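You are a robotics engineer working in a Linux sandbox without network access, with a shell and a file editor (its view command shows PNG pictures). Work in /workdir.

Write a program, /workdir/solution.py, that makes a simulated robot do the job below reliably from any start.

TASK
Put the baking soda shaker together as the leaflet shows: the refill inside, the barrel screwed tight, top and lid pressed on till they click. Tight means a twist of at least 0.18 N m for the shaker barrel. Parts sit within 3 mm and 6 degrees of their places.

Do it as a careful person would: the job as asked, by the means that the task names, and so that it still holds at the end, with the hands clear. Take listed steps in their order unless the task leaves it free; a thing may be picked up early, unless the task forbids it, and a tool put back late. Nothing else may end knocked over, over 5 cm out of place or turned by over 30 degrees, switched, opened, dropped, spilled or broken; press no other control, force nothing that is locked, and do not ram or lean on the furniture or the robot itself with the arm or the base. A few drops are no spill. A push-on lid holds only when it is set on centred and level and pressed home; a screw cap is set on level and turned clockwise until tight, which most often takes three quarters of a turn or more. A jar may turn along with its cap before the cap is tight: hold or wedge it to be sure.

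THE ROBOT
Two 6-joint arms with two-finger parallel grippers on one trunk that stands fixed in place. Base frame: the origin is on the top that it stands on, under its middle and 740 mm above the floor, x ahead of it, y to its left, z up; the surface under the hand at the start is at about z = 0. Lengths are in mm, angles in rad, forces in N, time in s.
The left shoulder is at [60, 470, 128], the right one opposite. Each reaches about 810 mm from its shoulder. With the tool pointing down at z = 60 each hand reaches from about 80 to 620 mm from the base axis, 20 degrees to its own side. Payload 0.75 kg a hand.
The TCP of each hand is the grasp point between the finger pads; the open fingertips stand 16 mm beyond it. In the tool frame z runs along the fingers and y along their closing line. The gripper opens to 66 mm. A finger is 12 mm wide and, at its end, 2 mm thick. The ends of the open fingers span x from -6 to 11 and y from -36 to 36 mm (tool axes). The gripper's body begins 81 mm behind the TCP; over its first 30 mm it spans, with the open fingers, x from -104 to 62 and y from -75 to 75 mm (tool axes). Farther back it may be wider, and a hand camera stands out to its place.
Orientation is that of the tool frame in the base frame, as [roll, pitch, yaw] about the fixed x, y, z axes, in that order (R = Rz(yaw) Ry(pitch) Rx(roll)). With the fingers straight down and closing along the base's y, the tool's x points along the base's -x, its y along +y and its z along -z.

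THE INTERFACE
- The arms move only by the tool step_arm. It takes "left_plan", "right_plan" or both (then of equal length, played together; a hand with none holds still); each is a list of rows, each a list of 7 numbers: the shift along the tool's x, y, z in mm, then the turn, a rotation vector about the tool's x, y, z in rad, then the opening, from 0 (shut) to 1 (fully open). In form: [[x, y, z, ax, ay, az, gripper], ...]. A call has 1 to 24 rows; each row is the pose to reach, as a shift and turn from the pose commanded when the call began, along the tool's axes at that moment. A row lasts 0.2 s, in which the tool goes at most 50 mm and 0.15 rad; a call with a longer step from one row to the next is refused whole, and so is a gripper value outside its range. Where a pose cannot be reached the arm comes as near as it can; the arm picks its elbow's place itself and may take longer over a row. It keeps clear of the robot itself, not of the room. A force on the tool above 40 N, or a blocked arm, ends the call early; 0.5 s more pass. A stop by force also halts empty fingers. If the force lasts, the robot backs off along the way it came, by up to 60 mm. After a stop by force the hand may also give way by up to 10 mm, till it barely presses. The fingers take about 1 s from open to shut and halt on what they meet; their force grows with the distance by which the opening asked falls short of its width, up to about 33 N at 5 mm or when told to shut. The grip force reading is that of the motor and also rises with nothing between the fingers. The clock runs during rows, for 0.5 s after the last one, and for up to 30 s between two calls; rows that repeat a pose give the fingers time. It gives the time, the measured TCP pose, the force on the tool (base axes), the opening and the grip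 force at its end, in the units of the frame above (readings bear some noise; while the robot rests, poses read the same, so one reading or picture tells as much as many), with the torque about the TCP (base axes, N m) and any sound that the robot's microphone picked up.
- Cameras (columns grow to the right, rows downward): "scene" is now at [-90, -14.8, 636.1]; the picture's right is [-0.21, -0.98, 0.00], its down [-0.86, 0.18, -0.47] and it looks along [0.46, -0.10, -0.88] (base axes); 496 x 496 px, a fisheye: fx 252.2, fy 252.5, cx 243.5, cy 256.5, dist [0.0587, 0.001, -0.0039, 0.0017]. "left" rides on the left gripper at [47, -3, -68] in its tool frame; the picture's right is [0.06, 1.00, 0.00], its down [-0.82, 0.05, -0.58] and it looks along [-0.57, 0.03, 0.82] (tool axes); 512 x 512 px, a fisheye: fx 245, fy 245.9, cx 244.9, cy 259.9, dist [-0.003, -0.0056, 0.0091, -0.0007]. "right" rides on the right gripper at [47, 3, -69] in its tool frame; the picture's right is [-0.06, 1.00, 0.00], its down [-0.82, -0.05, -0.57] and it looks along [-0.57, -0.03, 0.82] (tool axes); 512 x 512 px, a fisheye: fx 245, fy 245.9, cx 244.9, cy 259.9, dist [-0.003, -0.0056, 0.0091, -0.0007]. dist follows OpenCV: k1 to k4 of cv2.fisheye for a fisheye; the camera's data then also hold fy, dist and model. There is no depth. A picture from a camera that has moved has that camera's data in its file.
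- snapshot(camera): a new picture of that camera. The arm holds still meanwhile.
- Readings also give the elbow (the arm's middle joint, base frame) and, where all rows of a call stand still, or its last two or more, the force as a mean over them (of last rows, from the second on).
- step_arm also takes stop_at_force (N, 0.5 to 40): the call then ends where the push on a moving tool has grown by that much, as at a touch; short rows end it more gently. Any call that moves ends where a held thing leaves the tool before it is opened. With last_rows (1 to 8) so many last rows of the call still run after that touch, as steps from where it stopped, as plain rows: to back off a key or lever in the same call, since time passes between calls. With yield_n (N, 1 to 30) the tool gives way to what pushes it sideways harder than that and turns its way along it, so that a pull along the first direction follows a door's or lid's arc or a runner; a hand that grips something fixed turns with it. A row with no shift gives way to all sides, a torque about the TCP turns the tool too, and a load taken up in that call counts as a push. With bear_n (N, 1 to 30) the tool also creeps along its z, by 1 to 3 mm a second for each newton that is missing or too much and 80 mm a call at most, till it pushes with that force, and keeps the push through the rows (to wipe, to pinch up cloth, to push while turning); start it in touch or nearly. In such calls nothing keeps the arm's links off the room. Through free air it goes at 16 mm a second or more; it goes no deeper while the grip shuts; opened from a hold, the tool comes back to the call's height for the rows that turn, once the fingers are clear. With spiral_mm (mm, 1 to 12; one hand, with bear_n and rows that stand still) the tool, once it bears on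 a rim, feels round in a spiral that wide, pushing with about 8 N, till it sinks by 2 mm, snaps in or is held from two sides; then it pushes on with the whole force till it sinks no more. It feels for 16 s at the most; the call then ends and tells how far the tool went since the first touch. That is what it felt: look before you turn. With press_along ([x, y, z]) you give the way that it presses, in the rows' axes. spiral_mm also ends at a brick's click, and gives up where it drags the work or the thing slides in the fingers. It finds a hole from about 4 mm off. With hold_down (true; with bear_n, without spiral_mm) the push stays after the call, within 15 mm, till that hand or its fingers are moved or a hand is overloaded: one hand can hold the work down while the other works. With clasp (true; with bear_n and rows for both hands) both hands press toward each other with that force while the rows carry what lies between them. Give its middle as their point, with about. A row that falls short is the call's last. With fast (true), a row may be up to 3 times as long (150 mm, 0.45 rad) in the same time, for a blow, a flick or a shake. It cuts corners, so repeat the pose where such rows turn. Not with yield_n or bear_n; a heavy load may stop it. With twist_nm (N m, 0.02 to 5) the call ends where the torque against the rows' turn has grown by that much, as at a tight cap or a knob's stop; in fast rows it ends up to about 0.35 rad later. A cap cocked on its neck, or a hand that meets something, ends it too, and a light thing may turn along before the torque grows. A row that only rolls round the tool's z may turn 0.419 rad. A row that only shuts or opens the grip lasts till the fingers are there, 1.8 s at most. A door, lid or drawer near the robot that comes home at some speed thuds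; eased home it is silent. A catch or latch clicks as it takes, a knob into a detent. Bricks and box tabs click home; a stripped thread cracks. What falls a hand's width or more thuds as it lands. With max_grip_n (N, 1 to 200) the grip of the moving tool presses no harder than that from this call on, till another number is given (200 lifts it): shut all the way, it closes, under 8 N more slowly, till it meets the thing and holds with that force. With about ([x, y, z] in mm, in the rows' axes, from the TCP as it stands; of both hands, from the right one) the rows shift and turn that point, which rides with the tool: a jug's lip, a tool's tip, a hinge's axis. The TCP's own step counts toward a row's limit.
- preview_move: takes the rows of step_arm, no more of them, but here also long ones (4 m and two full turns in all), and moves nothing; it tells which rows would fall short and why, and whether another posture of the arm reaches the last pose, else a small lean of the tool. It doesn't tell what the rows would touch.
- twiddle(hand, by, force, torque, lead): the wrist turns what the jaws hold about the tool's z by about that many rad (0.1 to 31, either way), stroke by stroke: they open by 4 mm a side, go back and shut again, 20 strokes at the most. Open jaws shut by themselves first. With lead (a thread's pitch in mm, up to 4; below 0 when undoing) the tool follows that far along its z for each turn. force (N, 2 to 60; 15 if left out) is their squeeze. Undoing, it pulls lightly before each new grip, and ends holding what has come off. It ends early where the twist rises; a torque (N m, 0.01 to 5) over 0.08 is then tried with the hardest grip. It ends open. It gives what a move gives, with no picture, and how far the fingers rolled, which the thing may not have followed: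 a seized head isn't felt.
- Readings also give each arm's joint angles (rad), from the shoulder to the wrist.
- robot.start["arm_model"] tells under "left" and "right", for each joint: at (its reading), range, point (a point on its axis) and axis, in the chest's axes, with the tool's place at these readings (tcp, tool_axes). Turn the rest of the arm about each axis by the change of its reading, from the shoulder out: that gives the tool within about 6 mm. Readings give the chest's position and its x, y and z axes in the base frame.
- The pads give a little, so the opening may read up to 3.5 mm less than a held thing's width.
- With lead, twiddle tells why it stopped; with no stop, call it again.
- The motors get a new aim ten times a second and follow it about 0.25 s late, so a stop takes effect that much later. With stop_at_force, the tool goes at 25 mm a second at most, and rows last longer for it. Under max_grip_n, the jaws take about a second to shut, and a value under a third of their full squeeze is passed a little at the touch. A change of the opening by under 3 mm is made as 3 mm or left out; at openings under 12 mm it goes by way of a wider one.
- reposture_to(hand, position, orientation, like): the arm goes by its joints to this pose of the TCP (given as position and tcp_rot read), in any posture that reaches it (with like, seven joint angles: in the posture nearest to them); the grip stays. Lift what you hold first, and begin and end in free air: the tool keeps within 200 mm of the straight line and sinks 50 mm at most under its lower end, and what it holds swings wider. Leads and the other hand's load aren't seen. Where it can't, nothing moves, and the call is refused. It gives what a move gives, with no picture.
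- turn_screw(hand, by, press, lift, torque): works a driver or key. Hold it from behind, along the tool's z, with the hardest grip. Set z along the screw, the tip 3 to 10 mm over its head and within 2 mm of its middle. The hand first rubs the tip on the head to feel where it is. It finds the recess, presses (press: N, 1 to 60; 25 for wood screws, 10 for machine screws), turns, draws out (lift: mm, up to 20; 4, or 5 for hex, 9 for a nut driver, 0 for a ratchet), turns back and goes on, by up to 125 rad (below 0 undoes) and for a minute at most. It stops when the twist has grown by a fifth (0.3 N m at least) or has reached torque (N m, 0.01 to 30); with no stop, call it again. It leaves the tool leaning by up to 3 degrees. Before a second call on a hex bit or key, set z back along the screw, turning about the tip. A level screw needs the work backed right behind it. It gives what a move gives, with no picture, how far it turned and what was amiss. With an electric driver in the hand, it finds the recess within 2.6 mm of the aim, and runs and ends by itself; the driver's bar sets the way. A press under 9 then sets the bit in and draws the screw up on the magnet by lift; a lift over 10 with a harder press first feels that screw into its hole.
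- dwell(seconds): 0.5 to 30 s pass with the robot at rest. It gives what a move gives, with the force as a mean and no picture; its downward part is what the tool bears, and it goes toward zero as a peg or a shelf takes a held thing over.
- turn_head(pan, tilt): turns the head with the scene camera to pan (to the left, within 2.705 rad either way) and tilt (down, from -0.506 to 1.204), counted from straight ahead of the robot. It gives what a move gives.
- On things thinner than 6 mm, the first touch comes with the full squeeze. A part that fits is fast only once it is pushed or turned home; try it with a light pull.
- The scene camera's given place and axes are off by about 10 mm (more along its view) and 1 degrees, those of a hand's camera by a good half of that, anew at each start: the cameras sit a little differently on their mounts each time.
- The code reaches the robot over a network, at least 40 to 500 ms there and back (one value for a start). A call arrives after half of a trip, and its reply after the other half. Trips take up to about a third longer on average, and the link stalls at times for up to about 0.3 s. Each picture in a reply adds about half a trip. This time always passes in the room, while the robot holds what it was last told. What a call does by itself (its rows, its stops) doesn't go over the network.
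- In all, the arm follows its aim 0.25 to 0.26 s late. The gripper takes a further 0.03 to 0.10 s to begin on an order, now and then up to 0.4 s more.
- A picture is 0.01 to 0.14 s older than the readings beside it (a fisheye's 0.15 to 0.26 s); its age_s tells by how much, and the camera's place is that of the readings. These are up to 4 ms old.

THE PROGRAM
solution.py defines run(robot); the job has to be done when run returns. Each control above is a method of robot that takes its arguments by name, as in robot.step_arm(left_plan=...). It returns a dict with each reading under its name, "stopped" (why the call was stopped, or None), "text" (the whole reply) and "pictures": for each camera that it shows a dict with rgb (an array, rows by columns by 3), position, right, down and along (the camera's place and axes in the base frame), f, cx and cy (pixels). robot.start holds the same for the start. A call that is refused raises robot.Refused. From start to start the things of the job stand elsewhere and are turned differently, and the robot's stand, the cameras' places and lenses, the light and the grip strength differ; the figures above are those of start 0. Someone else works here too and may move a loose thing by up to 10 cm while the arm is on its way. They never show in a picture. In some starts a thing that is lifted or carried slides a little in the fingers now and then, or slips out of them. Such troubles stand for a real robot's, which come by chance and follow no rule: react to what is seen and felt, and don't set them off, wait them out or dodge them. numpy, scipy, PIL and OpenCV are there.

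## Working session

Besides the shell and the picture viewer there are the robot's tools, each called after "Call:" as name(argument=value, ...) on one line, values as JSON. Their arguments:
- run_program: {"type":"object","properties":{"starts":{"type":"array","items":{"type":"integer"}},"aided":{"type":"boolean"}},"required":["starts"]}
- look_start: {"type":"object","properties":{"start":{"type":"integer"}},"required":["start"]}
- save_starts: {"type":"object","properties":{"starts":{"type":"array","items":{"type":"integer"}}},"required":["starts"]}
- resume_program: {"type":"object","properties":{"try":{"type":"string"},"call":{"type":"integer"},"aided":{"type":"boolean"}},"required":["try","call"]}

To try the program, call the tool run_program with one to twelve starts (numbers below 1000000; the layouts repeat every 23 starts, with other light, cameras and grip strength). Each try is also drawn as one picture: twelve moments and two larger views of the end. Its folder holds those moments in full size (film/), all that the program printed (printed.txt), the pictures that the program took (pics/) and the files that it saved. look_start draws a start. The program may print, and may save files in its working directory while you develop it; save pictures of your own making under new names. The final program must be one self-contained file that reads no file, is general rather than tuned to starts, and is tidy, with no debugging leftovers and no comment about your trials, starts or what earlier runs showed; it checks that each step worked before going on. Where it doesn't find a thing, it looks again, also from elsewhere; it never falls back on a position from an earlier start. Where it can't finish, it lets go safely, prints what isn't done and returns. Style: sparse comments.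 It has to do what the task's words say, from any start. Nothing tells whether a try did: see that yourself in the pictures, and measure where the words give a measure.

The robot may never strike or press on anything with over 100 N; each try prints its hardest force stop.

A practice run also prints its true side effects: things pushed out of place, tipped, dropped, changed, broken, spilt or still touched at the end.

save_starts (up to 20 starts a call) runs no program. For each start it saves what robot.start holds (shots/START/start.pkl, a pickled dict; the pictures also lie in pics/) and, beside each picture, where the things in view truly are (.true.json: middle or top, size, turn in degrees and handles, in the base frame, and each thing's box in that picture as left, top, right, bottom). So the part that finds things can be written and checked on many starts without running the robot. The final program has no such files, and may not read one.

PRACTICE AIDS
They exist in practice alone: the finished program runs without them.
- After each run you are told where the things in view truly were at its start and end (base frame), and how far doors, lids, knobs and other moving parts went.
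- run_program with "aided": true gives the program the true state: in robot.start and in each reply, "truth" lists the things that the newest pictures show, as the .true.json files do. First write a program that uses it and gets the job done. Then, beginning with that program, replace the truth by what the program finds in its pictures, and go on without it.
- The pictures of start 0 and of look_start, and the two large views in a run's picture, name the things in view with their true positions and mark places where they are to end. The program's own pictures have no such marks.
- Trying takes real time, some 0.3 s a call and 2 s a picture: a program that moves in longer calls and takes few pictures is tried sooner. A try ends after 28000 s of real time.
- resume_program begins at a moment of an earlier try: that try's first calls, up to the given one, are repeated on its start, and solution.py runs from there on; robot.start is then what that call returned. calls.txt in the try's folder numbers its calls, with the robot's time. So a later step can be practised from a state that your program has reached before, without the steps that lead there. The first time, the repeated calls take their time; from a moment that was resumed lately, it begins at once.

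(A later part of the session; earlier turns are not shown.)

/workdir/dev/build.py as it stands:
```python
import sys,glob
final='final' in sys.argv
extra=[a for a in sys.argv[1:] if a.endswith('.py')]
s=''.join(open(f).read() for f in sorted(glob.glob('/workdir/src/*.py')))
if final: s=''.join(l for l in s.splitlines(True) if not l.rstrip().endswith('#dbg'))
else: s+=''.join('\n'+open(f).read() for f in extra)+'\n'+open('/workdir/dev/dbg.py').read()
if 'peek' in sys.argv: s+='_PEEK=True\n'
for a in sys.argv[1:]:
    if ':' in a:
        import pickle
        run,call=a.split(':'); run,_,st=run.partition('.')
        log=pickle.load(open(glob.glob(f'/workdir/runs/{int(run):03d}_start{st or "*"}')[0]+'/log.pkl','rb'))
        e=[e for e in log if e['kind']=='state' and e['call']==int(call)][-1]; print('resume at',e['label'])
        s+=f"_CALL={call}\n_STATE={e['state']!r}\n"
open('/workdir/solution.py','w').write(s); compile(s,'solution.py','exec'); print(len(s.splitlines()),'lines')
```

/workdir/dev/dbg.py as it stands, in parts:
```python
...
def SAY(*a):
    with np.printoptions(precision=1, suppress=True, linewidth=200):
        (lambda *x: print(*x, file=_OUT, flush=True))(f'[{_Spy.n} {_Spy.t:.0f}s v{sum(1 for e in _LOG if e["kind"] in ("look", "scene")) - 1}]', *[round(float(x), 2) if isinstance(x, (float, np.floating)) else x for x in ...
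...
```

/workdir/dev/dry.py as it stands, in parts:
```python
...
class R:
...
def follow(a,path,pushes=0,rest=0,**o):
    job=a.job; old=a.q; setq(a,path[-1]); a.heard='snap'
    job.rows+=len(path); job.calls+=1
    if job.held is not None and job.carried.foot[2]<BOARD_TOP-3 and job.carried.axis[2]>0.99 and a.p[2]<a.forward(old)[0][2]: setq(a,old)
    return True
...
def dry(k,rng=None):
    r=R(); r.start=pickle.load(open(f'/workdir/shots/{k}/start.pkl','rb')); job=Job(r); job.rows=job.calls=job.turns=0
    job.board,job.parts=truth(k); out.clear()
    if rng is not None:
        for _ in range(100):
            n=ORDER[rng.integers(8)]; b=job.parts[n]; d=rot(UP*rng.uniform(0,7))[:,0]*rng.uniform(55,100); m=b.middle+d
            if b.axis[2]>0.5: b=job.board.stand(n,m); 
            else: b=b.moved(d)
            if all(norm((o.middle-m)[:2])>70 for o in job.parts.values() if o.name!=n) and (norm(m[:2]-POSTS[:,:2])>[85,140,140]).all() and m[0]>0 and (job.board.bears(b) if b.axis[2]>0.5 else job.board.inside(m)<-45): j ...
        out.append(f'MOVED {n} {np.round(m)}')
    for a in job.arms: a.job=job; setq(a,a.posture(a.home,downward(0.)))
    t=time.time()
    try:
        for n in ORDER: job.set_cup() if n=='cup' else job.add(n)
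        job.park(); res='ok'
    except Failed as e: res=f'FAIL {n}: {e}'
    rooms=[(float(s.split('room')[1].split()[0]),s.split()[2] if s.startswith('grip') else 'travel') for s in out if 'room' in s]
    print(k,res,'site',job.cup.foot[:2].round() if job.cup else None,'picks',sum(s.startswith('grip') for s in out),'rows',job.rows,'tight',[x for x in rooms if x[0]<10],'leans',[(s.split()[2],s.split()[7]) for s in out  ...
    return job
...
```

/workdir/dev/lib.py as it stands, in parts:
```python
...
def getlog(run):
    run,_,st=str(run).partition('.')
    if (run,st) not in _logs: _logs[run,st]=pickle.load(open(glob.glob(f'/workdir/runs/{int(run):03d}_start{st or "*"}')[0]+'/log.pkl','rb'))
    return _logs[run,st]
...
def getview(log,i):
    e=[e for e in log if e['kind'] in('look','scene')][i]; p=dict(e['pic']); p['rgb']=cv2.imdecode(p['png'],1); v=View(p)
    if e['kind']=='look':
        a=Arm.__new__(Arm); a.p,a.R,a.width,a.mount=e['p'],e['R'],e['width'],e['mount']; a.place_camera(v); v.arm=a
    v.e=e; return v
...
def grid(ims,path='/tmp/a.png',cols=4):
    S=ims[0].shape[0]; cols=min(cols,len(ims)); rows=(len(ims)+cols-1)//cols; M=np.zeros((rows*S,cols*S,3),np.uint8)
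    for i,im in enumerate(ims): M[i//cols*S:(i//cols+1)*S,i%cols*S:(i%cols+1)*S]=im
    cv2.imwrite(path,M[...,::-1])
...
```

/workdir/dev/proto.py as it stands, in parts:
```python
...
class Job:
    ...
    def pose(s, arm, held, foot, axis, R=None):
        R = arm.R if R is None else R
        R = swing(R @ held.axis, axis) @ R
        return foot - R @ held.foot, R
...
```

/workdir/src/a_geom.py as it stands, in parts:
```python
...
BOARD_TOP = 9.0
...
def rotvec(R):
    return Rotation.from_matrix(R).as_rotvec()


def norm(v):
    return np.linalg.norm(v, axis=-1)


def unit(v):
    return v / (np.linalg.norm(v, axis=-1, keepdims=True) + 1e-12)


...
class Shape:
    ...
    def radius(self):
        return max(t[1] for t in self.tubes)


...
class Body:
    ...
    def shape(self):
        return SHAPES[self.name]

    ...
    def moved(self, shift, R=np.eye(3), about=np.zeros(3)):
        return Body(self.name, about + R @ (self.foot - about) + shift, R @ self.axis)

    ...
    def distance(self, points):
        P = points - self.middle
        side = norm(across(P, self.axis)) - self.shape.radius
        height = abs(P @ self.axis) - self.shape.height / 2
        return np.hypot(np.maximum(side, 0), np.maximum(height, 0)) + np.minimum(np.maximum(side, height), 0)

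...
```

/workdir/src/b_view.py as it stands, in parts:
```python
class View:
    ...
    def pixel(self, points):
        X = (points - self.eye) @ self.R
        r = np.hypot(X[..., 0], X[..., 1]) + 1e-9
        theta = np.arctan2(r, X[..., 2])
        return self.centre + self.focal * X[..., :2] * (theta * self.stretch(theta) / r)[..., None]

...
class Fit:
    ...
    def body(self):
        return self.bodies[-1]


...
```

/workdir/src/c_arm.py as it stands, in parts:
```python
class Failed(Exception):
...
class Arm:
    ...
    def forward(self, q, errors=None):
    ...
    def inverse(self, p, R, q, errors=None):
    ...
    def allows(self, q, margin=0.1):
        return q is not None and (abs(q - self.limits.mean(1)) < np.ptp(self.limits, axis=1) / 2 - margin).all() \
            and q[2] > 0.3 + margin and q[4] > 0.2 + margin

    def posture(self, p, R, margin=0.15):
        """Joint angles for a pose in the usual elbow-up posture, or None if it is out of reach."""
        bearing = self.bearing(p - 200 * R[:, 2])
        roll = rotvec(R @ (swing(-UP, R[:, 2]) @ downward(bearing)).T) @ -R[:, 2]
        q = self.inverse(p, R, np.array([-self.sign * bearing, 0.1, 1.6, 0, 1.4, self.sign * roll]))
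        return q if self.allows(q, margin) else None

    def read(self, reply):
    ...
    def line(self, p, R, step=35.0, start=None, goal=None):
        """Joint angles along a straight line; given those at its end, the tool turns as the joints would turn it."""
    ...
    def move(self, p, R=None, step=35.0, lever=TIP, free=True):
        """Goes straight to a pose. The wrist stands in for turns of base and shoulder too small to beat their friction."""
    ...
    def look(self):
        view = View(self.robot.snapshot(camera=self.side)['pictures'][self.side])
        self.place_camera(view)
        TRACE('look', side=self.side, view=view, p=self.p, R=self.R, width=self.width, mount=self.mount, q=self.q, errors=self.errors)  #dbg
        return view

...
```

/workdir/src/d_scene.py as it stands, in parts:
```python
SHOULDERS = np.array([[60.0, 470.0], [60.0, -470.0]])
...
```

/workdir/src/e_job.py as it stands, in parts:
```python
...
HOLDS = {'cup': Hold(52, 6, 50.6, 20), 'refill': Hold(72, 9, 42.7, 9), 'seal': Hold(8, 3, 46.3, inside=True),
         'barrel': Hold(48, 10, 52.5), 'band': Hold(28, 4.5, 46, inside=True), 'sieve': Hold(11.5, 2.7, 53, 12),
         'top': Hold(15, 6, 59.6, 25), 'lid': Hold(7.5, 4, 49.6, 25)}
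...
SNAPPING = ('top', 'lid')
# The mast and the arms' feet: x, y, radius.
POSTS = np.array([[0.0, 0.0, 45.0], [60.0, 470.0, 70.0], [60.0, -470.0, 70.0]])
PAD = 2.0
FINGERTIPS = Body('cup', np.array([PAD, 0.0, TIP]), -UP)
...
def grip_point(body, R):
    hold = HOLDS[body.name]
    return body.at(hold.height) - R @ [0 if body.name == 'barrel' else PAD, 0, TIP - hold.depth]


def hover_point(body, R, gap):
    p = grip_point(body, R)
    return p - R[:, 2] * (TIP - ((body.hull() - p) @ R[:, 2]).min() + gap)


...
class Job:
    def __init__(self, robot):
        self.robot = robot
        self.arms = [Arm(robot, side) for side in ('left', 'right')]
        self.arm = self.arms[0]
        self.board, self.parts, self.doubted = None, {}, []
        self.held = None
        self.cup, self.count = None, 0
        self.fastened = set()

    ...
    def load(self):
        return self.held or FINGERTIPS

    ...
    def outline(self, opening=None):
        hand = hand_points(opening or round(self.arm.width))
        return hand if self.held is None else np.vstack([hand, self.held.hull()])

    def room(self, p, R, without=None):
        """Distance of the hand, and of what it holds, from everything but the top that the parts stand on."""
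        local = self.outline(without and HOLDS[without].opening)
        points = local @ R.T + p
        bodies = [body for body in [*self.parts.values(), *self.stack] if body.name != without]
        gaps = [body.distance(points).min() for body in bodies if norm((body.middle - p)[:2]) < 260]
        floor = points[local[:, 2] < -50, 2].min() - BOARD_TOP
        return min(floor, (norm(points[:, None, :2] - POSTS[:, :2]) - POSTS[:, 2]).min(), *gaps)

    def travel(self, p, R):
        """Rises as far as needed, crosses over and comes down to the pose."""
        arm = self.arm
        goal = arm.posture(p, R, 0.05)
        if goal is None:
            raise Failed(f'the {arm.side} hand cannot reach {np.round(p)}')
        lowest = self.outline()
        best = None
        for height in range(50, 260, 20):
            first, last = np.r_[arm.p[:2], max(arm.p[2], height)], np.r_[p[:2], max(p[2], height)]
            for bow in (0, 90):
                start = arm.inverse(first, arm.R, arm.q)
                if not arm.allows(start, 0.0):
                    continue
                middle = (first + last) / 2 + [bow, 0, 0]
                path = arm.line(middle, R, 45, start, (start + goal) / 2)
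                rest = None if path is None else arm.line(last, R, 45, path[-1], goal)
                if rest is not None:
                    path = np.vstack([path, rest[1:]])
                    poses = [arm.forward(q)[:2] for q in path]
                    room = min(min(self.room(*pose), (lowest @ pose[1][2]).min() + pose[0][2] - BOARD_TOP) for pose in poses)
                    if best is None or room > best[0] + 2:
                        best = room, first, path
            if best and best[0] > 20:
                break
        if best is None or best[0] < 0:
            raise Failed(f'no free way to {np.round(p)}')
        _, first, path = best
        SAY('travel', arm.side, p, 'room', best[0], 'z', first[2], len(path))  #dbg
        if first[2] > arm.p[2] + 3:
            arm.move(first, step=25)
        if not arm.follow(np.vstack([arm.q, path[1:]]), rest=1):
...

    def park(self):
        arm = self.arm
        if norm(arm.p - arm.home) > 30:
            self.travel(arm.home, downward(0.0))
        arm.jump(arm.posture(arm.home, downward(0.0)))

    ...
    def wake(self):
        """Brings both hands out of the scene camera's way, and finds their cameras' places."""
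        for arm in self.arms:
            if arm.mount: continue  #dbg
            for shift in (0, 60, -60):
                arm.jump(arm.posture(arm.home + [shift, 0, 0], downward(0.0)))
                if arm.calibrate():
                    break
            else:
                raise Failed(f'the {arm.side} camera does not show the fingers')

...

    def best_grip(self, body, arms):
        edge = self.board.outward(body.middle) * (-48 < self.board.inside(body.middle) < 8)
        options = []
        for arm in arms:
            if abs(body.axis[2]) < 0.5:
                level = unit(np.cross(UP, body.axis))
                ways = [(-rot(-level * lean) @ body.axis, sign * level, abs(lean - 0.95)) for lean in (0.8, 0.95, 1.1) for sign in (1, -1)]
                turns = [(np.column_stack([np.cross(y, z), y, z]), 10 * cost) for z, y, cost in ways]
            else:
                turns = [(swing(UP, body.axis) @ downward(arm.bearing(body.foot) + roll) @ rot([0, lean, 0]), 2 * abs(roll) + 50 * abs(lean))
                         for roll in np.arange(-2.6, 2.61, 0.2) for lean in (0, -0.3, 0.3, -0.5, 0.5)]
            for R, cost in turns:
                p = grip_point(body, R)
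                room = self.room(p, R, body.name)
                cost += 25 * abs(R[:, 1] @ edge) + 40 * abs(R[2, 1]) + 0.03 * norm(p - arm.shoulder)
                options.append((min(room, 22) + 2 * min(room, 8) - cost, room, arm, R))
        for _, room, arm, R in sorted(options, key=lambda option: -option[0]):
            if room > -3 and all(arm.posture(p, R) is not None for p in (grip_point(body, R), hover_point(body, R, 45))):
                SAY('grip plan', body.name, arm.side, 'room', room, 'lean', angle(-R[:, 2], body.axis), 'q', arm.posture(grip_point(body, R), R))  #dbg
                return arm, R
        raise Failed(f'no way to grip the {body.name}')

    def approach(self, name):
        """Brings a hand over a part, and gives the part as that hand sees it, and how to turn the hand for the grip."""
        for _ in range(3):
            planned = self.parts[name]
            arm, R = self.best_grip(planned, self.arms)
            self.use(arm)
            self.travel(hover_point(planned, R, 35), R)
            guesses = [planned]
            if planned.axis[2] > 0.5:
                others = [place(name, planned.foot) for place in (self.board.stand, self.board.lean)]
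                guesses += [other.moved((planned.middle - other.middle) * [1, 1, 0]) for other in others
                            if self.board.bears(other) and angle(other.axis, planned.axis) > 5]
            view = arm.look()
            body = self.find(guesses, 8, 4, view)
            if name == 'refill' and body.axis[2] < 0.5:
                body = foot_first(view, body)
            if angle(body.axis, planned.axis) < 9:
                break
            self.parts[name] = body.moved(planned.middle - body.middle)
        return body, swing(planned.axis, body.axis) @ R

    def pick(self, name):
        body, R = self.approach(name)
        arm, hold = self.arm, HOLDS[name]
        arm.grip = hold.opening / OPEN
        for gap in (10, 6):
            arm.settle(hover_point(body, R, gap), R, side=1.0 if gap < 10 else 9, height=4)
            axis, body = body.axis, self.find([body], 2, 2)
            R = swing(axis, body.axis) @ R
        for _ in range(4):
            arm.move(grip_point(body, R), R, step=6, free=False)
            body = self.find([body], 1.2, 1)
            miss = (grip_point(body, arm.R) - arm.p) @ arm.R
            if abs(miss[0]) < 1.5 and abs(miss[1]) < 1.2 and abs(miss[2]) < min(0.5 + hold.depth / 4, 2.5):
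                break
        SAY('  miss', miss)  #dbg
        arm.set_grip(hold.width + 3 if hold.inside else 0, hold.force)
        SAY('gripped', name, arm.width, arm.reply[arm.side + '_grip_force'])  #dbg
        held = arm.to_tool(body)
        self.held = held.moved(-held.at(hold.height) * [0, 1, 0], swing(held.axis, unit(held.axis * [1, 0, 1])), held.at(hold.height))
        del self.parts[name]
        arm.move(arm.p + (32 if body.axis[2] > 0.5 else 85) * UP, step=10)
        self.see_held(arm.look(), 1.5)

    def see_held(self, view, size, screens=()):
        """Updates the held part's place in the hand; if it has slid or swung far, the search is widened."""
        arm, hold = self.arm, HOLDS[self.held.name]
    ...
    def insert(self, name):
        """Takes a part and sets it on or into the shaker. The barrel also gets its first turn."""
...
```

```bash
cd /workdir && sed -i "s/s.startswith('grip')/s.startswith('grip plan')/g" dev/dry.py && (OMP_NUM_THREADS=1 python3 dev/dry.py $(seq 0 11) > /tmp/d1 2>&1 & OMP_NUM_THREADS=1 python3 dev/dry.py $(seq 12 22) > /tmp/d2 2>&1; wait; cat /tmp/d1 /tmp/d2 | cut -c1-250)
```

```text
0 ok site [210.  -0.] picks 9 rows 1443 tight [(7.7, 'travel')] leans [] [] 9s
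1 ok site [250.   0.] picks 10 rows 1467 tight [(9.9, 'travel')] leans [('lid', '28.6')] [] 9s
2 ok site [210.  -0.] picks 9 rows 1327 tight [(4.9, 'travel')] leans [] [] 9s
3 ok site [200.  10.] picks 8 rows 1258 tight [] leans [] [] 8s
4 ok site [200.  -0.] picks 8 rows 1243 tight [] leans [] [] 7s
5 FAIL refill: no free way to [ 30. 134.  82.] site [250.  -0.] picks 3 rows 339 tight [] leans [('refill', '54.4')] [] 1s
6 ok site [210.  -0.] picks 9 rows 1383 tight [] leans [] [] 9s
7 ok site [210.   0.] picks 10 rows 1517 tight [(0.0, 'travel')] leans [('band', '28.6')] [] 9s
8 ok site [290.   0.] picks 8 rows 1246 tight [(4.0, 'travel')] leans [] [] 7s
9 ok site [210.   0.] picks 11 rows 1514 tight [(9.7, 'barrel'), (9.9, 'travel')] leans [('barrel', '17.2')] [] 9s
10 ok site [270.   0.] picks 8 rows 1264 tight [] leans [] [] 7s
11 ok site [210.  30.] picks 8 rows 1277 tight [] leans [] [] 7s
12 ok site [290.  -0.] picks 10 rows 1453 tight [(7.9, 'travel')] leans [('refill', '54.4')] [] 9s
13 ok site [240.  -0.] picks 10 rows 1489 tight [] leans [('band', '17.2')] [] 9s
14 ok site [210.  20.] picks 9 rows 1441 tight [] leans [] [] 8s
15 ok site [230.   0.] picks 9 rows 1354 tight [(2.7, 'barrel'), (2.7, 'travel'), (2.4, 'travel'), (8.7, 'travel')] leans [] [] 9s
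16 ok site [210.   0.] picks 9 rows 1409 tight [] leans [] [] 8s
17 FAIL lid: no free way to [127. -66.  68.] site [260.  -0.] picks 9 rows 1224 tight [(6.4, 'lid')] leans [('sieve', '28.6')] [] 8s
18 ok site [270.  -0.] picks 9 rows 1330 tight [] leans [] [] 8s
19 ok site [230.  -0.] picks 9 rows 1350 tight [] leans [] [] 8s
20 ok site [290.  -0.] picks 10 rows 1448 tight [(9.4, 'refill'), (6.1, 'travel')] leans [('refill', '63.0')] [] 7s
21 FAIL cup: no free way to [133.  47. 113.] site None picks 2 rows 73 tight [] leans [] [] 1s
22 FAIL refill: no free way to [ 13. 157. 133.] site [210. -10.] picks 3 rows 365 tight [(4.9, 'travel')] leans [] [] 2s
```

```bash
cd /workdir && for k in 17 21 22 7 15; do OMP_NUM_THREADS=1 python3 dev/dry.py $k -v 2>&1 | grep "grip plan\|travel\|FAIL\|site" | awk '/grip plan/||/FAIL/||/site/||/room [0-9]\./||/room -/' | cut -c1-150; echo; done; python3 - <<'E'
import json
D=json.load(open('/workdir/dev/layouts.json'))
for k in ('17','21','22','7','15'): print(k,{n:(t['centre'][:2],t.get('tilt')) for n,t in D[k].items()})
E
```

```text
site (np.float64(97.70137963843737), array([260.,   0.,   9.]))
grip plan cup left room 23.5 lean 0.0 q [ 1.   0.3  1.7 -0.   1.1 -0. ]
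grip plan refill left room 72.5 lean 0.0 q [ 1.2  0.2  1.7 -0.   1.2 -0. ]
grip plan seal left room 51.2 lean 0.0 q [ 0.8 -0.2  2.5 -0.   0.8 -0. ]
grip plan barrel left room 106.0 lean 0.0 q [ 0.3 -0.2  2.3  0.   1.   1.8]
grip plan band right room 24.7 lean 0.0 q [ 1.1  0.2  2.   0.   1.  -0. ]
grip plan sieve right room 22.4 lean 28.6 q [1.3 0.2 2.1 0.7 0.8 1.2]
grip plan sieve right room 23.2 lean 0.0 q [ 1.1  0.2  2.   0.   0.9 -0. ]
grip plan top right room 77.5 lean 0.0 q [ 0.5 -0.1  2.4  0.   0.9 -0. ]
grip plan lid right room 6.4 lean 0.0 q [ 1.5  0.3  1.8 -0.3  1.   1.7]
17 FAIL lid: no free way to [127. -66.  68.] site [260.  -0.] picks 9 rows 1224 tight [(6.4, 'lid')] leans [('sieve', '28.6')] [] 7s

site (np.float64(134.190224439911), array([210.,   0.,   9.]))
grip plan band right room 58.1 lean 0.0 q [ 1.2  0.3  1.7 -0.   1.1 -0. ]
grip plan cup left room 12.4 lean 0.0 q [ 1.5  0.3  1.7 -0.3  1.1  1.7]
21 FAIL cup: no free way to [133.  47. 113.] site None picks 2 rows 73 tight [] leans [] [] 1s

site (np.float64(139.7485815414509), array([210., -10.,   9.]))
grip plan lid left room 14.6 lean 0.0 q [ 1.5  0.5  1.5 -0.3  1.1  1.6]
travel left [136.1   2.   66.9] room 4.9 z 230.0 15
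grip plan cup right room 54.3 lean 0.0 q [ 0.8  0.1  1.9  0.   1.1 -0. ]
grip plan refill left room 29.7 lean 0.0 q [ 1.7 -0.   2.1 -0.   1.  -1.2]
22 FAIL refill: no free way to [ 13. 157. 133.] site [210. -10.] picks 3 rows 365 tight [(4.9, 'travel')] leans [] [] 2s

site (np.float64(134.190224439911), array([210.,   0.,   9.]))
grip plan sieve left room 12.8 lean 0.0 q [ 1.5  0.5  1.6 -0.4  1.1  1.7]
travel left [138.8  20.1  70.3] room 0.0 z 230.0 15
grip plan cup right room 22.0 lean 0.0 q [ 1.5  0.2  1.9 -0.3  1.   1.7]
grip plan refill right room 44.5 lean 0.0 q [ 1.   0.4  1.5 -0.   1.3 -0. ]
grip plan seal left room 25.1 lean 0.0 q [ 0.5 -0.3  2.6 -0.   0.8 -0. ]
grip plan barrel left room 80.2 lean 0.0 q [ 0.7 -0.1  2.3 -0.   1.  -0. ]
grip plan band right room 23.3 lean 28.6 q [1.3 0.2 2.1 0.7 0.9 1.3]
grip plan band right room 22.1 lean 0.0 q [1.1 0.2 2.  0.  1.  0.4]
grip plan sieve left room 23.3 lean 0.0 q [ 1.1  0.2  2.  -0.   0.9 -0.4]
grip plan top right room 63.5 lean 0.0 q [ 0.8  0.1  2.1 -0.   0.9 -0. ]
grip plan lid right room 71.6 lean 0.0 q [ 0.5 -0.1  2.5 -0.   0.8 -0. ]
7 ok site [210.   0.] picks 10 rows 1517 tight [(0.0, 'travel')] leans [('band', '28.6')] [] 9s

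site (np.float64(135.4531910446085), array([230.,   0.,   9.]))
grip plan sieve left room 29.8 lean 0.0 q [ 1.   0.5  1.6  0.   1.1 -0. ]
grip plan cup right room 55.4 lean 0.0 q [ 1.2  0.5  1.4  0.   1.2 -0. ]
grip plan refill left room 33.5 lean 0.0 q [ 1.3  0.1  1.9  0.   1.1 -0. ]
grip plan seal left room 71.3 lean 0.0 q [ 1.   0.1  2.2  0.   0.9 -0. ]
grip plan barrel left room 2.7 lean 0.0 q [1.4 0.3 1.7 0.  1.1 1.4]
travel left [117.  48. 109.] room 2.7 z 119.4 19
travel left [272.   27.5 163.4] room 2.4 z 130.0 10
grip plan band right room 16.2 lean 0.0 q [ 1.5  0.2  1.9 -0.2  1.   1.8]
travel right [118.5 -95.2  83.2] room 8.7 z 230.0 17
grip plan sieve left room 48.7 lean 0.0 q [ 0.9  0.5  1.6  0.   1.1 -0. ]
grip plan top right room 70.9 lean 0.0 q [ 0.4 -0.1  2.4  0.   0.9 -0. ]
grip plan lid right room 57.5 lean 0.0 q [ 0.9 -0.2  2.6  0.   0.8 -0. ]
15 ok site [230.   0.] picks 9 rows 1354 tight [(2.7, 'barrel'), (2.7, 'travel'), (2.4, 'travel'), (8.7, 'travel')] leans [] [] 9s

17 {'cup': ([297.0, 128.0], 0), 'refill': ([201.0, 96.0], 0), 'seal': ([207.0, 324.0], 0), 'band': ([218.0, -153.0], 0), 'sieve': ([40.0, -102.0], 0), 'barrel': ([311.0, 405.0], 0), 'top': ([293.0, -356.0], 0), 'lid': ([139.0, -66.0], 14), 'board': ([358.0, 10.0], 0), 'leaflet': ([677.0, 30.0], 0)}
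21 {'cup': ([153.0, 47.0], 16), 'refill': ([289.0, 354.0], 0), 'seal': ([103.0, 169.0], 0), 'band': ([212.0, -82.0], 0), 'sieve': ([309.0, 151.0], 0), 'barrel': ([257.0, 263.0], 0), 'top': ([178.0, -212.0], 0), 'lid': ([319.0, -199.0], 0), 'board': ([370.0, 30.0], 0), 'leaflet': ([677.0, 30.0], 0)}
22 {'cup': ([310.0, -209.0], 0), 'refill': ([15.0, 157.0], 0), 'seal': ([269.0, 186.0], 0), 'band': ([199.0, -343.0], 0), 'sieve': ([310.0, -110.0], 0), 'barrel': ([296.0, 25.0], 0), 'top': ([145.0, -186.0], 11), 'lid': ([147.0, 2.0], 13), 'board': ([370.0, -20.0], 0), 'leaflet': ([677.0, -20.0], 0)}
7 {'cup': ([148.0, -104.0], 13), 'refill': ([290.0, -80.0], 0), 'seal': ([231.0, 382.0], 0), 'band': ([47.0, -100.0], 0), 'sieve': ([155.0, 20.0], 18), 'barrel': ([272.0, 289.0], 0), 'top': ([284.0, -241.0], 0), 'lid': ([258.0, -351.0], 0), 'board': ([370.0, 30.0], 0), 'leaflet': ([677.0, 30.0], 0)}
15 {'cup': ([224.0, -26.0], 0), 'refill': ([164.0, 124.0], 0), 'seal': ([233.0, 221.0], 0), 'band': ([129.0, -95.0], 11), 'sieve': ([289.0, 81.0], 0), 'barrel': ([117.0, 48.0], 0), 'top': ([303.0, -375.0], 0), 'lid': ([185.0, -312.0], 0), 'board': ([356.0, 8.0], 0), 'leaflet': ([677.0, 30.0], 0)}
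```

View /workdir/shots/21/pics/000_scene.png

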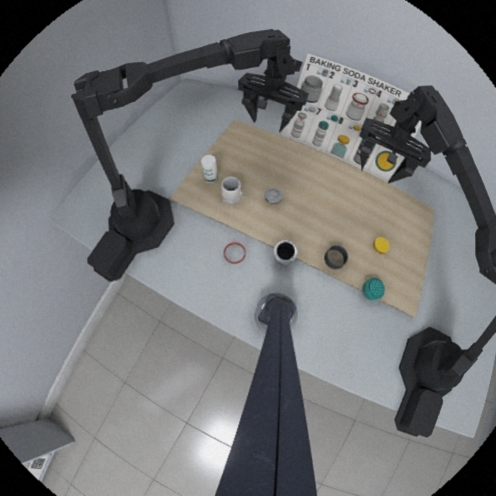

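```bash
cd /workdir && python3 - <<'E'
import sys; sys.path.insert(0,'dev')
from lib import *
ims=[]
for run,i in (('36.5',34),('36.19',41),('36.19',73),('36.19',104),('36.19',17),('36.19',0)):
    v=getview(getlog(run),i); im=v.rgb.copy(); im=cv2.resize(im,(512,512)) if im.shape[0]!=512 else im
    k=512/v.rgb.shape[0]
    for z in range(0,400,50):
        for t in np.arange(0,6.28,0.4):
            p=v.pixel(np.array([29*np.cos(t),29*np.sin(t),z]))*k
            if abs(p).max()<2000: cv2.circle(im,tuple(int(x) for x in p),1,(255,0,0),-1)
    ims.append(im)
grid(ims,cols=3)
E
```

```text
(no output)
```

View /tmp/a.png

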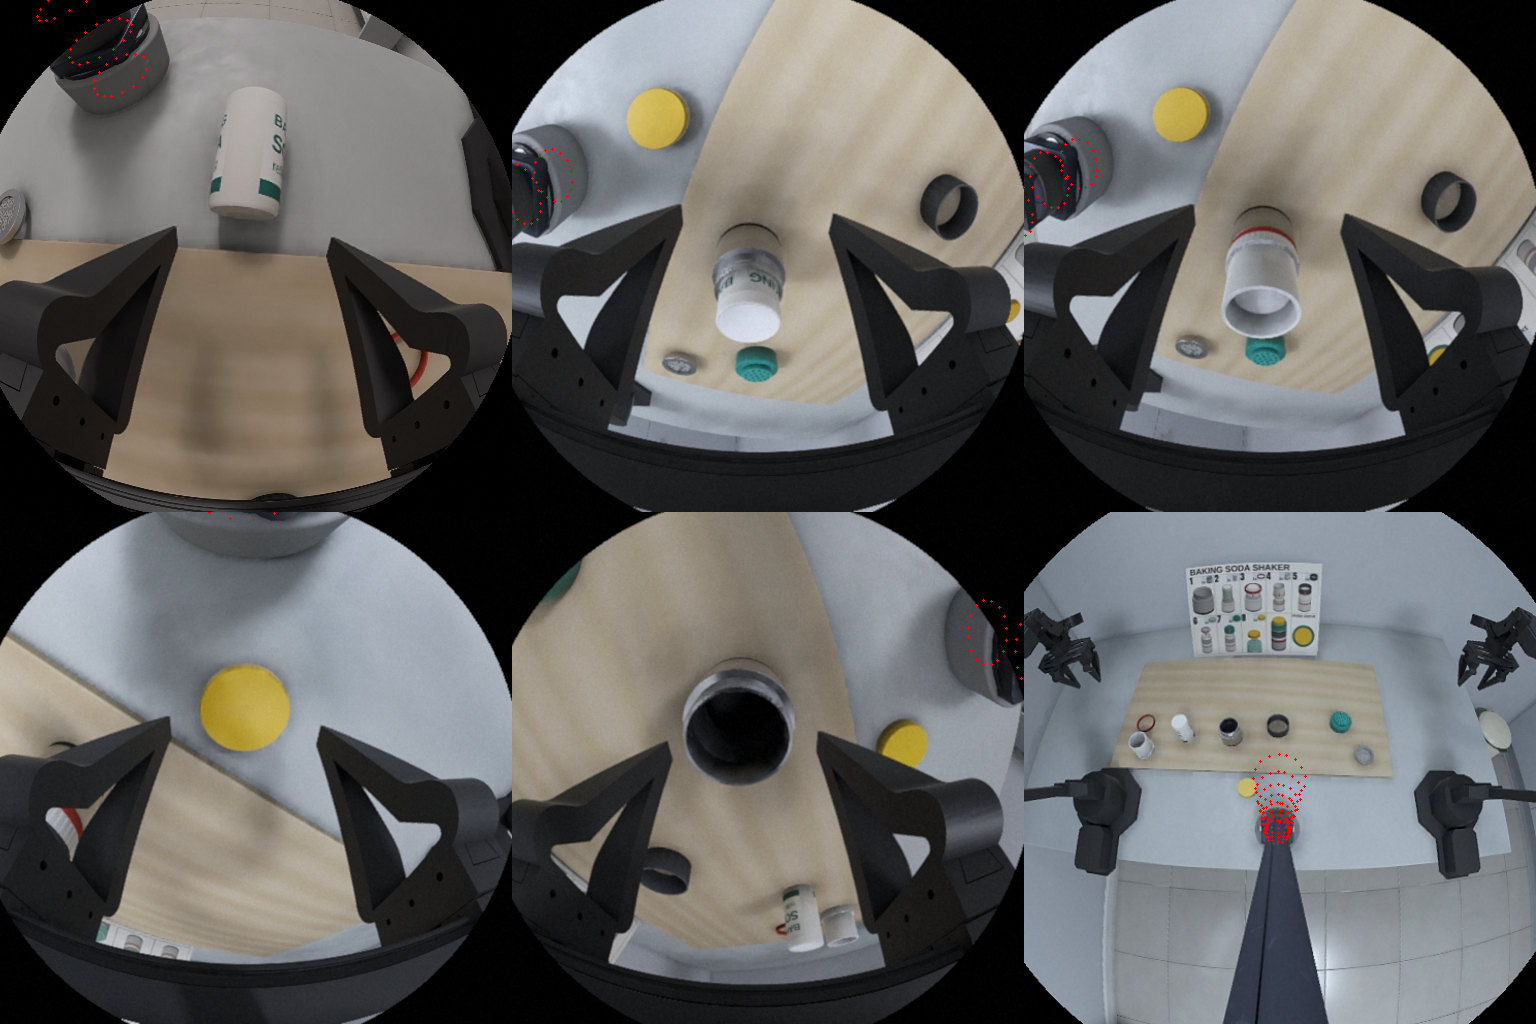

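```bash
cd /workdir && python3 - <<'E'
p='src/e_job.py'; s=open(p).read()
a=s.index("    def room(self"); b=s.index("    def park(self")
s=s[:a]+'''    def room(self, p, R, without=None):
        """Distance of the hand, and of what it holds, from everything but the top that the parts stand on."""
        local = self.outline(without and HOLDS[without].opening)
        points = local @ R.T + p
        bodies = [body for body in [*self.parts.values(), *self.stack] if body.name != without]
        gaps = [body.distance(points).min() for body in bodies if norm((body.middle - p)[:2]) < 260]
        x, y, z = points.T
        mast = np.hypot(x + MAST_LEAN * z, y) - np.interp(z, [40, 60], [54, 36])
        feet = np.hypot(x - SHOULDERS[0, 0], abs(y) - SHOULDERS[0, 1]) - np.interp(z, [25, 45], [110, 70])
        return min(z[local[:, 2] < -50].min() - BOARD_TOP, mast.min(), feet.min(), *gaps)

    def routes(self, p, R, goal):
        """Joint paths from over the hand's place to over the pose: higher and higher, straight or round the mast."""
        arm = self.arm
        for height in range(50, 260, 20):
            first, last = np.r_[arm.p[:2], max(arm.p[2], height)], np.r_[p[:2], max(p[2], height)]
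            start = arm.inverse(first, arm.R, arm.q)
            middle, hub = (first + last) / 2, np.array([260.0, 230.0 * arm.sign, max(first[2], last[2])])
            for stops in ([], [(middle + 90 * unit(middle * [1, 1, 0]), 0.5)], [(hub, 0.0), (hub, 1.0)]) if arm.allows(start, 0.0) else []:
                path = [start]
                for point, share in [*stops, (last, 1.0)]:
                    leg = arm.line(point, R, 45, path[-1], start + (goal - start) * share)
                    if leg is None:
                        break
                    path += list(leg[1:])
                else:
                    yield first, np.array(path)

    def travel(self, p, R):
        """Rises as far as needed, crosses over and comes down to the pose."""
        arm, local = self.arm, self.outline()
        goal = arm.posture(p, R, 0.05)
        if goal is None:
            raise Failed(f'the {arm.side} hand cannot reach {np.round(p)}')
        best = np.inf, None, None
        for first, path in self.routes(p, R, goal):
            poses = [arm.forward(q)[:2] for q in path]
            rooms = np.array([min(self.room(*pose), (local @ pose[1][2]).min() + pose[0][2] - BOARD_TOP) for pose in poses])
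            crowding = (np.maximum(22 - rooms, 0) ** 2).sum()
            if rooms.min() > min(0, rooms[0] - 2) and crowding + 2 * len(path) + first[2] / 2 < best[0]:
                best = crowding + 2 * len(path) + first[2] / 2, first, path
                least = rooms.min()  #dbg
                if crowding < 5:
                    break
        _, first, path = best
        if path is None:
            raise Failed(f'no free way to {np.round(p)}')
        SAY('travel', arm.side, p, 'room', least, 'z', first[2], len(path))  #dbg
        if first[2] > arm.p[2] + 3:
            arm.move(first, step=25)
        if not arm.follow(np.vstack([arm.q, path[1:]]), rest=1):
            raise Failed(f'the {arm.side} hand was stopped on its way')
        arm.move(p, R)

'''+s[b:]
s=s.replace("""# The mast and the arms' feet: x, y, radius.
POSTS = np.array([[0.0, 0.0, 45.0], [60.0, 470.0, 70.0], [60.0, -470.0, 70.0]])
""","MAST_LEAN = 0.12\n")
s=s.replace("""                cost += 25 * abs(R[:, 1] @ edge) + 40 * abs(R[2, 1]) + 0.03 * norm(p - arm.shoulder)
""","""                cost += 25 * abs(R[:, 1] @ edge) + 40 * abs(R[2, 1]) + 0.03 * norm(p - arm.shoulder)
                cost += 12 * sum(side == arm.side and norm(p - p0) < 25 and norm(rotvec(R0.T @ R)) < 0.7 for side, p0, R0 in self.missed)
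""")
s=s.replace("""            if room > -3 and all(arm.posture(p, R) is not None for p in (grip_point(body, R), hover_point(body, R, 45))):
""","""            ends = grip_point(body, R), hover_point(body, R, 45)
            if min(room + 3, self.room(ends[1], R, body.name)) > 0 and all(arm.posture(p, R) is not None for p in ends):
""")
s=s.replace("""            arm, R = self.best_grip(planned, self.arms)
""","""            arm, R = self.best_grip(planned)
            self.missed.append((arm.side, grip_point(planned, R), R))
""")
s=s.replace("def best_grip(self, body, arms):","def best_grip(self, body):").replace("        for arm in arms:\n            if abs(body.axis[2])","        for arm in self.arms:\n            if abs(body.axis[2])")
s=s.replace("""        self.see_held(arm.look(), 1.5)

    def see_held""","""        self.see_held(arm.look(), 1.5)
        self.missed = []

    def see_held""")
s=s.replace("self.board, self.parts, self.doubted = None, {}, []","self.board, self.parts = None, {}\n        self.doubted, self.missed = [], []")
s=s.replace("""            self.parts[name] = body.moved(planned.middle - body.middle)
""","""            self.parts[name] = body.moved(planned.middle - body.middle)
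            self.missed.pop()
""")
open(p,'w').write(s)
p='dev/dry.py'; s=open(p).read()
s=s.replace("POSTS[:,:2]","np.array([[0,0],[60,470],[60,-470]])")
open(p,'w').write(s)
E
cat > dev/dryall.sh <<'E'
cd /workdir; (OMP_NUM_THREADS=1 python3 dev/dry.py $(seq 0 11) "$@" > /tmp/d1 2>&1 & OMP_NUM_THREADS=1 python3 dev/dry.py $(seq 12 22) "$@" > /tmp/d2 2>&1; wait; cat /tmp/d1 /tmp/d2 | cut -c1-250)
E
bash dev/dryall.sh
```

```text
0 ok site [210.  -0.] picks 9 rows 1265 tight [] leans [] [] 11s
1 ok site [250.   0.] picks 9 rows 1176 tight [(6.7, 'lid')] leans [] [] 11s
2 ok site [210.  -0.] picks 9 rows 1158 tight [] leans [] [] 10s
3 ok site [200.  10.] picks 8 rows 1076 tight [] leans [] [] 9s
4 ok site [200.  -0.] picks 8 rows 1097 tight [] leans [] [] 9s
5 ok site [250.  -0.] picks 10 rows 1287 tight [] leans [('refill', '54.4')] [] 11s
6 ok site [210.  -0.] picks 9 rows 1189 tight [] leans [] [] 11s
7 ok site [210.   0.] picks 10 rows 1304 tight [] leans [('band', '17.2')] [] 10s
8 ok site [290.   0.] picks 8 rows 1078 tight [] leans [] [] 9s
9 ok site [210.   0.] picks 10 rows 1259 tight [] leans [] [] 11s
10 ok site [270.   0.] picks 8 rows 1125 tight [] leans [] [] 10s
11 ok site [210.  30.] picks 8 rows 1098 tight [] leans [] [] 9s
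12 ok site [290.  -0.] picks 10 rows 1246 tight [] leans [('refill', '54.4')] [] 11s
13 ok site [240.  -0.] picks 9 rows 1209 tight [] leans [] [] 11s
14 ok site [210.  20.] picks 9 rows 1255 tight [] leans [] [] 10s
15 ok site [230.   0.] picks 9 rows 1172 tight [] leans [] [] 10s
16 ok site [210.   0.] picks 9 rows 1233 tight [] leans [] [] 9s
17 ok site [260.  -0.] picks 9 rows 1165 tight [] leans [('sieve', '17.2')] [] 10s
18 ok site [270.  -0.] picks 9 rows 1135 tight [] leans [] [] 10s
19 ok site [230.  -0.] picks 9 rows 1179 tight [] leans [] [] 10s
20 ok site [290.  -0.] picks 10 rows 1252 tight [(9.4, 'refill')] leans [('refill', '63.0')] [] 10s
21 ok site [210.  -0.] picks 9 rows 1206 tight [] leans [] [] 10s
22 ok site [210. -10.] picks 9 rows 1197 tight [] leans [] [] 10s
```

```bash
cd /workdir && python3 dev/build.py; (OMP_NUM_THREADS=1 nohup nice python3 dev/dry.py seed=1 seed=2 seed=3 > /tmp/dseed 2>&1 &)
```

```text
1613 lines
```

Call:
run_program(starts=[5,21,7,9], aided=true)

```text
start 5: the program ran to its end; ended at 611 s after 390 calls; force stops 0; side effects: sh band is still touched; picture: runs/037_start5/film.png
truly, at the start (base frame, mm): shaker cup middle [305.0, 149.0, 38.0], turned -113.0 degrees; baking soda refill middle [102.0, 130.0, 21.0], turned -93.0 degrees; shaker seal middle [248.0, 264.0, 13.0], turned 31.0 degrees; grip band middle [207.0, 44.0, 23.0], turned -158.0 degrees; lump sieve middle [145.0, -95.0, 12.0], turned -132.0 degrees; shaker barrel middle [331.0, 491.0, 38.0], turned 69.0 degrees; sprinkler top middle [303.0, -279.0, 23.0], turned -60.0 degrees; shaker lid middle [193.0, -180.0, 15.0], turned -147.0 degrees; shaker board middle [370.0, 130.0, 5.0], turned -90.0 degrees; shaker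 leaflet middle [683.0, 159.0, 133.0], turned -90.0 degrees
truly, at the end (base frame, mm): shaker cup middle [236.0, 4.0, 38.0], turned -149.0 degrees; baking soda refill middle [237.0, 5.0, 55.0], turned -32.0 degrees; grip band middle [296.0, 468.0, 205.0], turned -80.0 degrees; lump sieve middle [145.0, -95.0, 12.0], turned -132.0 degrees; shaker barrel middle [236.0, 4.0, 86.0], turned 62.0 degrees; sprinkler top middle [303.0, -279.0, 23.0], turned -60.0 degrees; shaker lid middle [193.0, -180.0, 15.0], turned -147.0 degrees; shaker board middle [370.0, 130.0, 5.0], turned -90.0 degrees
Stopped: the left hand cannot reach [330. 190. 330.]. Not done: band, sieve, top, lid.
real 718 cpu 76

start 21: the program ran to its end; ended at 502 s after 309 calls; force stops 0; side effects: none; picture: runs/037_start21/film.png
truly, at the start (base frame, mm): shaker cup middle [153.0, 47.0, 36.0], turned 31.0 degrees; baking soda refill middle [289.0, 354.0, 50.0], turned -165.0 degrees; shaker seal middle [103.0, 169.0, 4.0], turned 29.0 degrees; grip band middle [212.0, -82.0, 23.0], turned -179.0 degrees; lump sieve middle [309.0, 151.0, 17.0], turned -129.0 degrees; shaker barrel middle [257.0, 263.0, 38.0], turned 25.0 degrees; sprinkler top middle [178.0, -212.0, 25.0], turned -10.0 degrees; shaker lid middle [319.0, -199.0, 15.0], turned 97.0 degrees; shaker board middle [370.0, 30.0, 5.0], turned -90.0 degrees; shaker leaflet middle [677.0, 30.0, 133.0], turned -90.0 degrees
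truly, at the end (base frame, mm): shaker cup middle [216.0, -1.0, 38.0], turned -114.0 degrees; baking soda refill middle [216.0, -1.0, 55.0], turned 178.0 degrees; shaker seal middle [217.0, -1.0, 53.0], turned 73.0 degrees; grip band middle [261.0, -41.0, 23.0], turned -88.0 degrees; lump sieve middle [309.0, 151.0, 17.0], turned -129.0 degrees; shaker barrel middle [216.0, -1.0, 86.0], turned 28.0 degrees; sprinkler top middle [178.0, -212.0, 25.0], turned -10.0 degrees; shaker lid middle [319.0, -199.0, 15.0], turned 97.0 degrees
Stopped: the right hand cannot reach [333. -30. 147.]. Not done: band, sieve, top, lid.
real 592 cpu 58

start 7: the program ran to its end; ended at 767 s after 454 calls; force stops 1, the hardest at 40 N; side effects: none; picture: runs/037_start7/film.png
truly, at the start (base frame, mm): shaker cup middle [148.0, -104.0, 35.0], turned -15.0 degrees; baking soda refill middle [290.0, -80.0, 50.0], turned -126.0 degrees; shaker seal middle [231.0, 382.0, 13.0], turned 82.0 degrees; grip band middle [47.0, -100.0, 14.0], turned -116.0 degrees; lump sieve middle [155.0, 20.0, 14.0], turned 121.0 degrees; shaker barrel middle [272.0, 289.0, 38.0], turned 148.0 degrees; sprinkler top middle [284.0, -241.0, 25.0], turned 74.0 degrees; shaker lid middle [258.0, -351.0, 15.0], turned -95.0 degrees; shaker board middle [370.0, 30.0, 5.0], turned -90.0 degrees; shaker leaflet middle [677.0, 30.0, 133.0], turned -90.0 degrees
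truly, at the end (base frame, mm): shaker cup middle [206.0, 12.0, 38.0], turned 0.0 degrees; baking soda refill middle [206.0, 11.0, 55.0], turned 90.0 degrees; shaker seal middle [207.0, 13.0, 53.0], turned 84.0 degrees; grip band middle [207.0, 12.0, 84.0], turned -128.0 degrees; lump sieve middle [207.0, 13.0, 115.0], turned 110.0 degrees; shaker barrel middle [206.0, 12.0, 86.0], turned 157.0 degrees; sprinkler top middle [206.0, 12.0, 119.0], turned -1.0 degrees; shaker lid middle [206.0, 12.0, 133.0], turned -157.0 degrees
real 952 cpu 78

start 9: the program ran to its end; ended at 682 s after 461 calls; force stops 0; side effects: none; picture: runs/037_start9/film.png
truly, at the start (base frame, mm): shaker cup middle [171.0, -265.0, 38.0], turned 156.0 degrees; baking soda refill middle [268.0, 97.0, 50.0], turned -27.0 degrees; shaker seal middle [224.0, 321.0, 13.0], turned -122.0 degrees; grip band middle [264.0, 9.0, 23.0], turned 30.0 degrees; lump sieve middle [49.0, -122.0, 8.0], turned -96.0 degrees; shaker barrel middle [106.0, -32.0, 29.0], turned 48.0 degrees; sprinkler top middle [314.0, -101.0, 25.0], turned 127.0 degrees; shaker lid middle [160.0, 58.0, 14.0], turned -11.0 degrees
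truly, at the end (base frame, mm): shaker cup middle [213.0, -3.0, 38.0], turned -142.0 degrees; shaker seal middle [212.0, -2.0, 53.0], turned -55.0 degrees; grip band middle [213.0, -3.0, 84.0], turned -72.0 degrees; shaker barrel middle [213.0, -3.0, 86.0], turned 152.0 degrees; sprinkler top middle [213.0, -3.0, 119.0], turned 41.0 degrees; shaker lid middle [213.0, -3.0, 133.0], turned 83.0 degrees
real 859 cpu 83
```

```bash
cd /workdir; grep -v " ok " /tmp/dseed | cut -c1-250; wc -l /tmp/dseed; for s in 5 21 7 9; do echo == $s; grep "FAILED\|  < \|INSPECT\|CHECK" runs/037_start$s/say.txt | grep -v "CHECK holding\|heard: snap" | cut -c1-190; done
```

```text
69 /tmp/dseed
== 5
[4 5s v-1] CHECK cup
[102 156s v32] CHECK refill
[166 266s v48] INSPECT refill 0.71 level 5.36 ang 1.81 off 2.65 R(0,1,5.3 t0) T(237,1,38 t0 y-132)
[166 266s v48] CHECK seal
[213 332s v61] INSPECT seal 0.66 level 40.0 ang 0.0 off 0.0 R(-1,1,40.0 t0) T(237,1,38 t0 y-132)
[213 332s v61] CHECK barrel
[286 458s v77]   < step_arm ['stopped in row 5 (left hand): the torque grew by the amount asked; the commanded pose is now the measured one']
[294 468s v78] INSPECT barrel 0.76 level 47.83 ang 0.2 off 0.28 R(0,0,48.0 t0) T(236,4,38 t0 y-149)
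[294 468s v78] CHECK band
[331 522s v91] INSPECT band 0.34 level 80.62 ang 4.96 off 6.75 R(-27,71,92.0 t1) T(236,4,38 t0 y-149)
[331 522s v91] FAILED band the band is not on the shaker
[343 542s v94] FAILED band the band is not where it was
[354 558s v97] FAILED band the left hand cannot reach [330. 190. 330.]
[363 571s v100] FAILED band the left hand cannot reach [330. 190. 330.]
[371 583s v103] FAILED band the left hand cannot reach [330. 190. 330.]
[379 595s v106] FAILED band the left hand cannot reach [330. 190. 330.]
[388 608s v109] FAILED band the left hand cannot reach [330. 190. 330.]
== 21
[4 4s v-1] CHECK cup
[107 167s v31] CHECK refill
[121 192s v36]   < step_arm ['stopped in row 1 (left hand): the held thing left the tool; the commanded pose is now the measured one']
[121 192s v36] FAILED refill it slipped out of the fingers
[160 250s v47] INSPECT refill 0.72 level 4.87 ang 1.78 off 2.79 R(1,1,5.3 t0) T(209,-7,38 t0 y-45)
[160 250s v47] CHECK seal
[206 316s v59] INSPECT seal 0.69 level 38.51 ang 5.16 off 0.85 R(0,1,40.0 t0) T(209,-7,38 t0 y-45)
[220 341s v61] INSPECT seal 0.68 level 39.5 ang 3.44 off 1.11 R(0,1,40.0 t0) T(209,-7,38 t0 y-45)
[220 341s v61] CHECK barrel
[298 476s v76] INSPECT barrel 0.79 level 47.99 ang 0.04 off 0.18 R(0,0,48.0 t0) T(216,-1,38 t0 y-114)
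[298 476s v76] CHECK band
[305 491s v77] FAILED band the band is not where it was
[305 491s v77] FAILED band the right hand cannot reach [333. -30. 147.]
[305 491s v77] FAILED band the right hand cannot reach [333. -30. 147.]
[305 491s v77] FAILED band the right hand cannot reach [333. -30. 147.]
[305 491s v77] FAILED band the right hand cannot reach [333. -30. 147.]
[305 491s v77] FAILED band the right hand cannot reach [333. -30. 147.]
[305 491s v77] FAILED band the right hand cannot reach [333. -30. 147.]
== 7
[4 5s v-1] CHECK cup
[105 178s v30] CHECK refill
[140 236s v40] INSPECT refill 0.68 level 4.83 ang 1.26 off 1.66 R(0,0,5.3 t0) T(206,11,38 t0 y57)
[140 236s v40] CHECK seal
[187 311s v52] INSPECT seal 0.67 level 41.5 ang 1.72 off 0.27 R(-1,1,40.0 t0) T(206,11,38 t0 y57)
[187 311s v52] CHECK barrel
[255 442s v66]   < step_arm ['stopped in row 9 (left hand): the torque grew by the amount asked; the commanded pose is now the measured one']
[263 453s v67] INSPECT barrel 0.78 level 47.93 ang 0.01 off 0.1 R(0,0,48.0 t0) T(206,12,38 t0 y0)
[263 453s v67] CHECK band
[287 496s v73]   < step_arm ['stopped in row 3 (right hand): the force on the tool passed its limit at 40 N (the readings are from after the stop); the commanded pose is now the measured one
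[287 496s v73] FAILED band the right hand was stopped
[331 567s v84] INSPECT band 0.7 level 60.56 ang 2.75 off 0.67 R(0,1,61.0 t0) T(206,12,38 t0 y0)
[331 567s v84] CHECK sieve
[369 625s v95] INSPECT sieve 0.79 level 98.22 ang 0.58 off 0.54 R(0,1,98.5 t0) T(206,12,38 t0 y0)
[369 625s v95] CHECK top
[413 698s v105] INSPECT top 0.67 level 93.69 ang 0.71 off 0.22 R(0,0,94.5 t0) T(206,12,38 t0 y0)
[413 698s v105] CHECK lid
[451 759s v114] INSPECT lid 0.77 level 116.74 ang 1.61 off 0.98 R(0,0,118.1 t0) T(206,12,38 t0 y0)
== 9
[4 3s v-1] CHECK cup
[141 195s v41] CHECK refill
[175 246s v51] INSPECT refill 0.76 level 5.06 ang 0.99 off 1.8 R(1,0,5.3 t0) T(209,-3,38 t0 y-136)
[175 246s v51] CHECK seal
[229 318s v68] INSPECT seal 0.68 level 39.01 ang 3.44 off 0.25 R(-1,1,40.0 t0) T(210,-3,38 t0 y-136)
[229 318s v68] CHECK barrel
[235 329s v69] FAILED barrel the barrel is not where it was
[311 460s v84]   < step_arm ['stopped in row 4 (left hand): the torque grew by the amount asked; the commanded pose is now the measured one']
[318 467s v85] INSPECT barrel 0.78 level 47.76 ang 0.1 off 0.13 R(0,0,48.0 t0) T(213,-3,38 t0 y-142)
[318 467s v85] CHECK band
[353 516s v94] INSPECT band 0.71 level 60.59 ang 0.28 off 0.52 R(0,0,61.0 t0) T(213,-3,38 t0 y-142)
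[353 516s v94] CHECK sieve
[382 561s v103] INSPECT sieve 0.8 level 98.28 ang 0.41 off 0.51 R(-1,-1,98.5 t0) T(213,-3,38 t0 y-142)
[382 561s v103] CHECK top
[419 616s v112] INSPECT top 0.71 level 93.5 ang 0.74 off 0.56 R(0,-1,94.5 t0) T(213,-3,38 t0 y-142)
[419 616s v112] CHECK lid
[458 675s v121] INSPECT lid 0.78 level 116.82 ang 1.81 off 0.26 R(0,0,118.1 t0) T(213,-3,38 t0 y-142)
```

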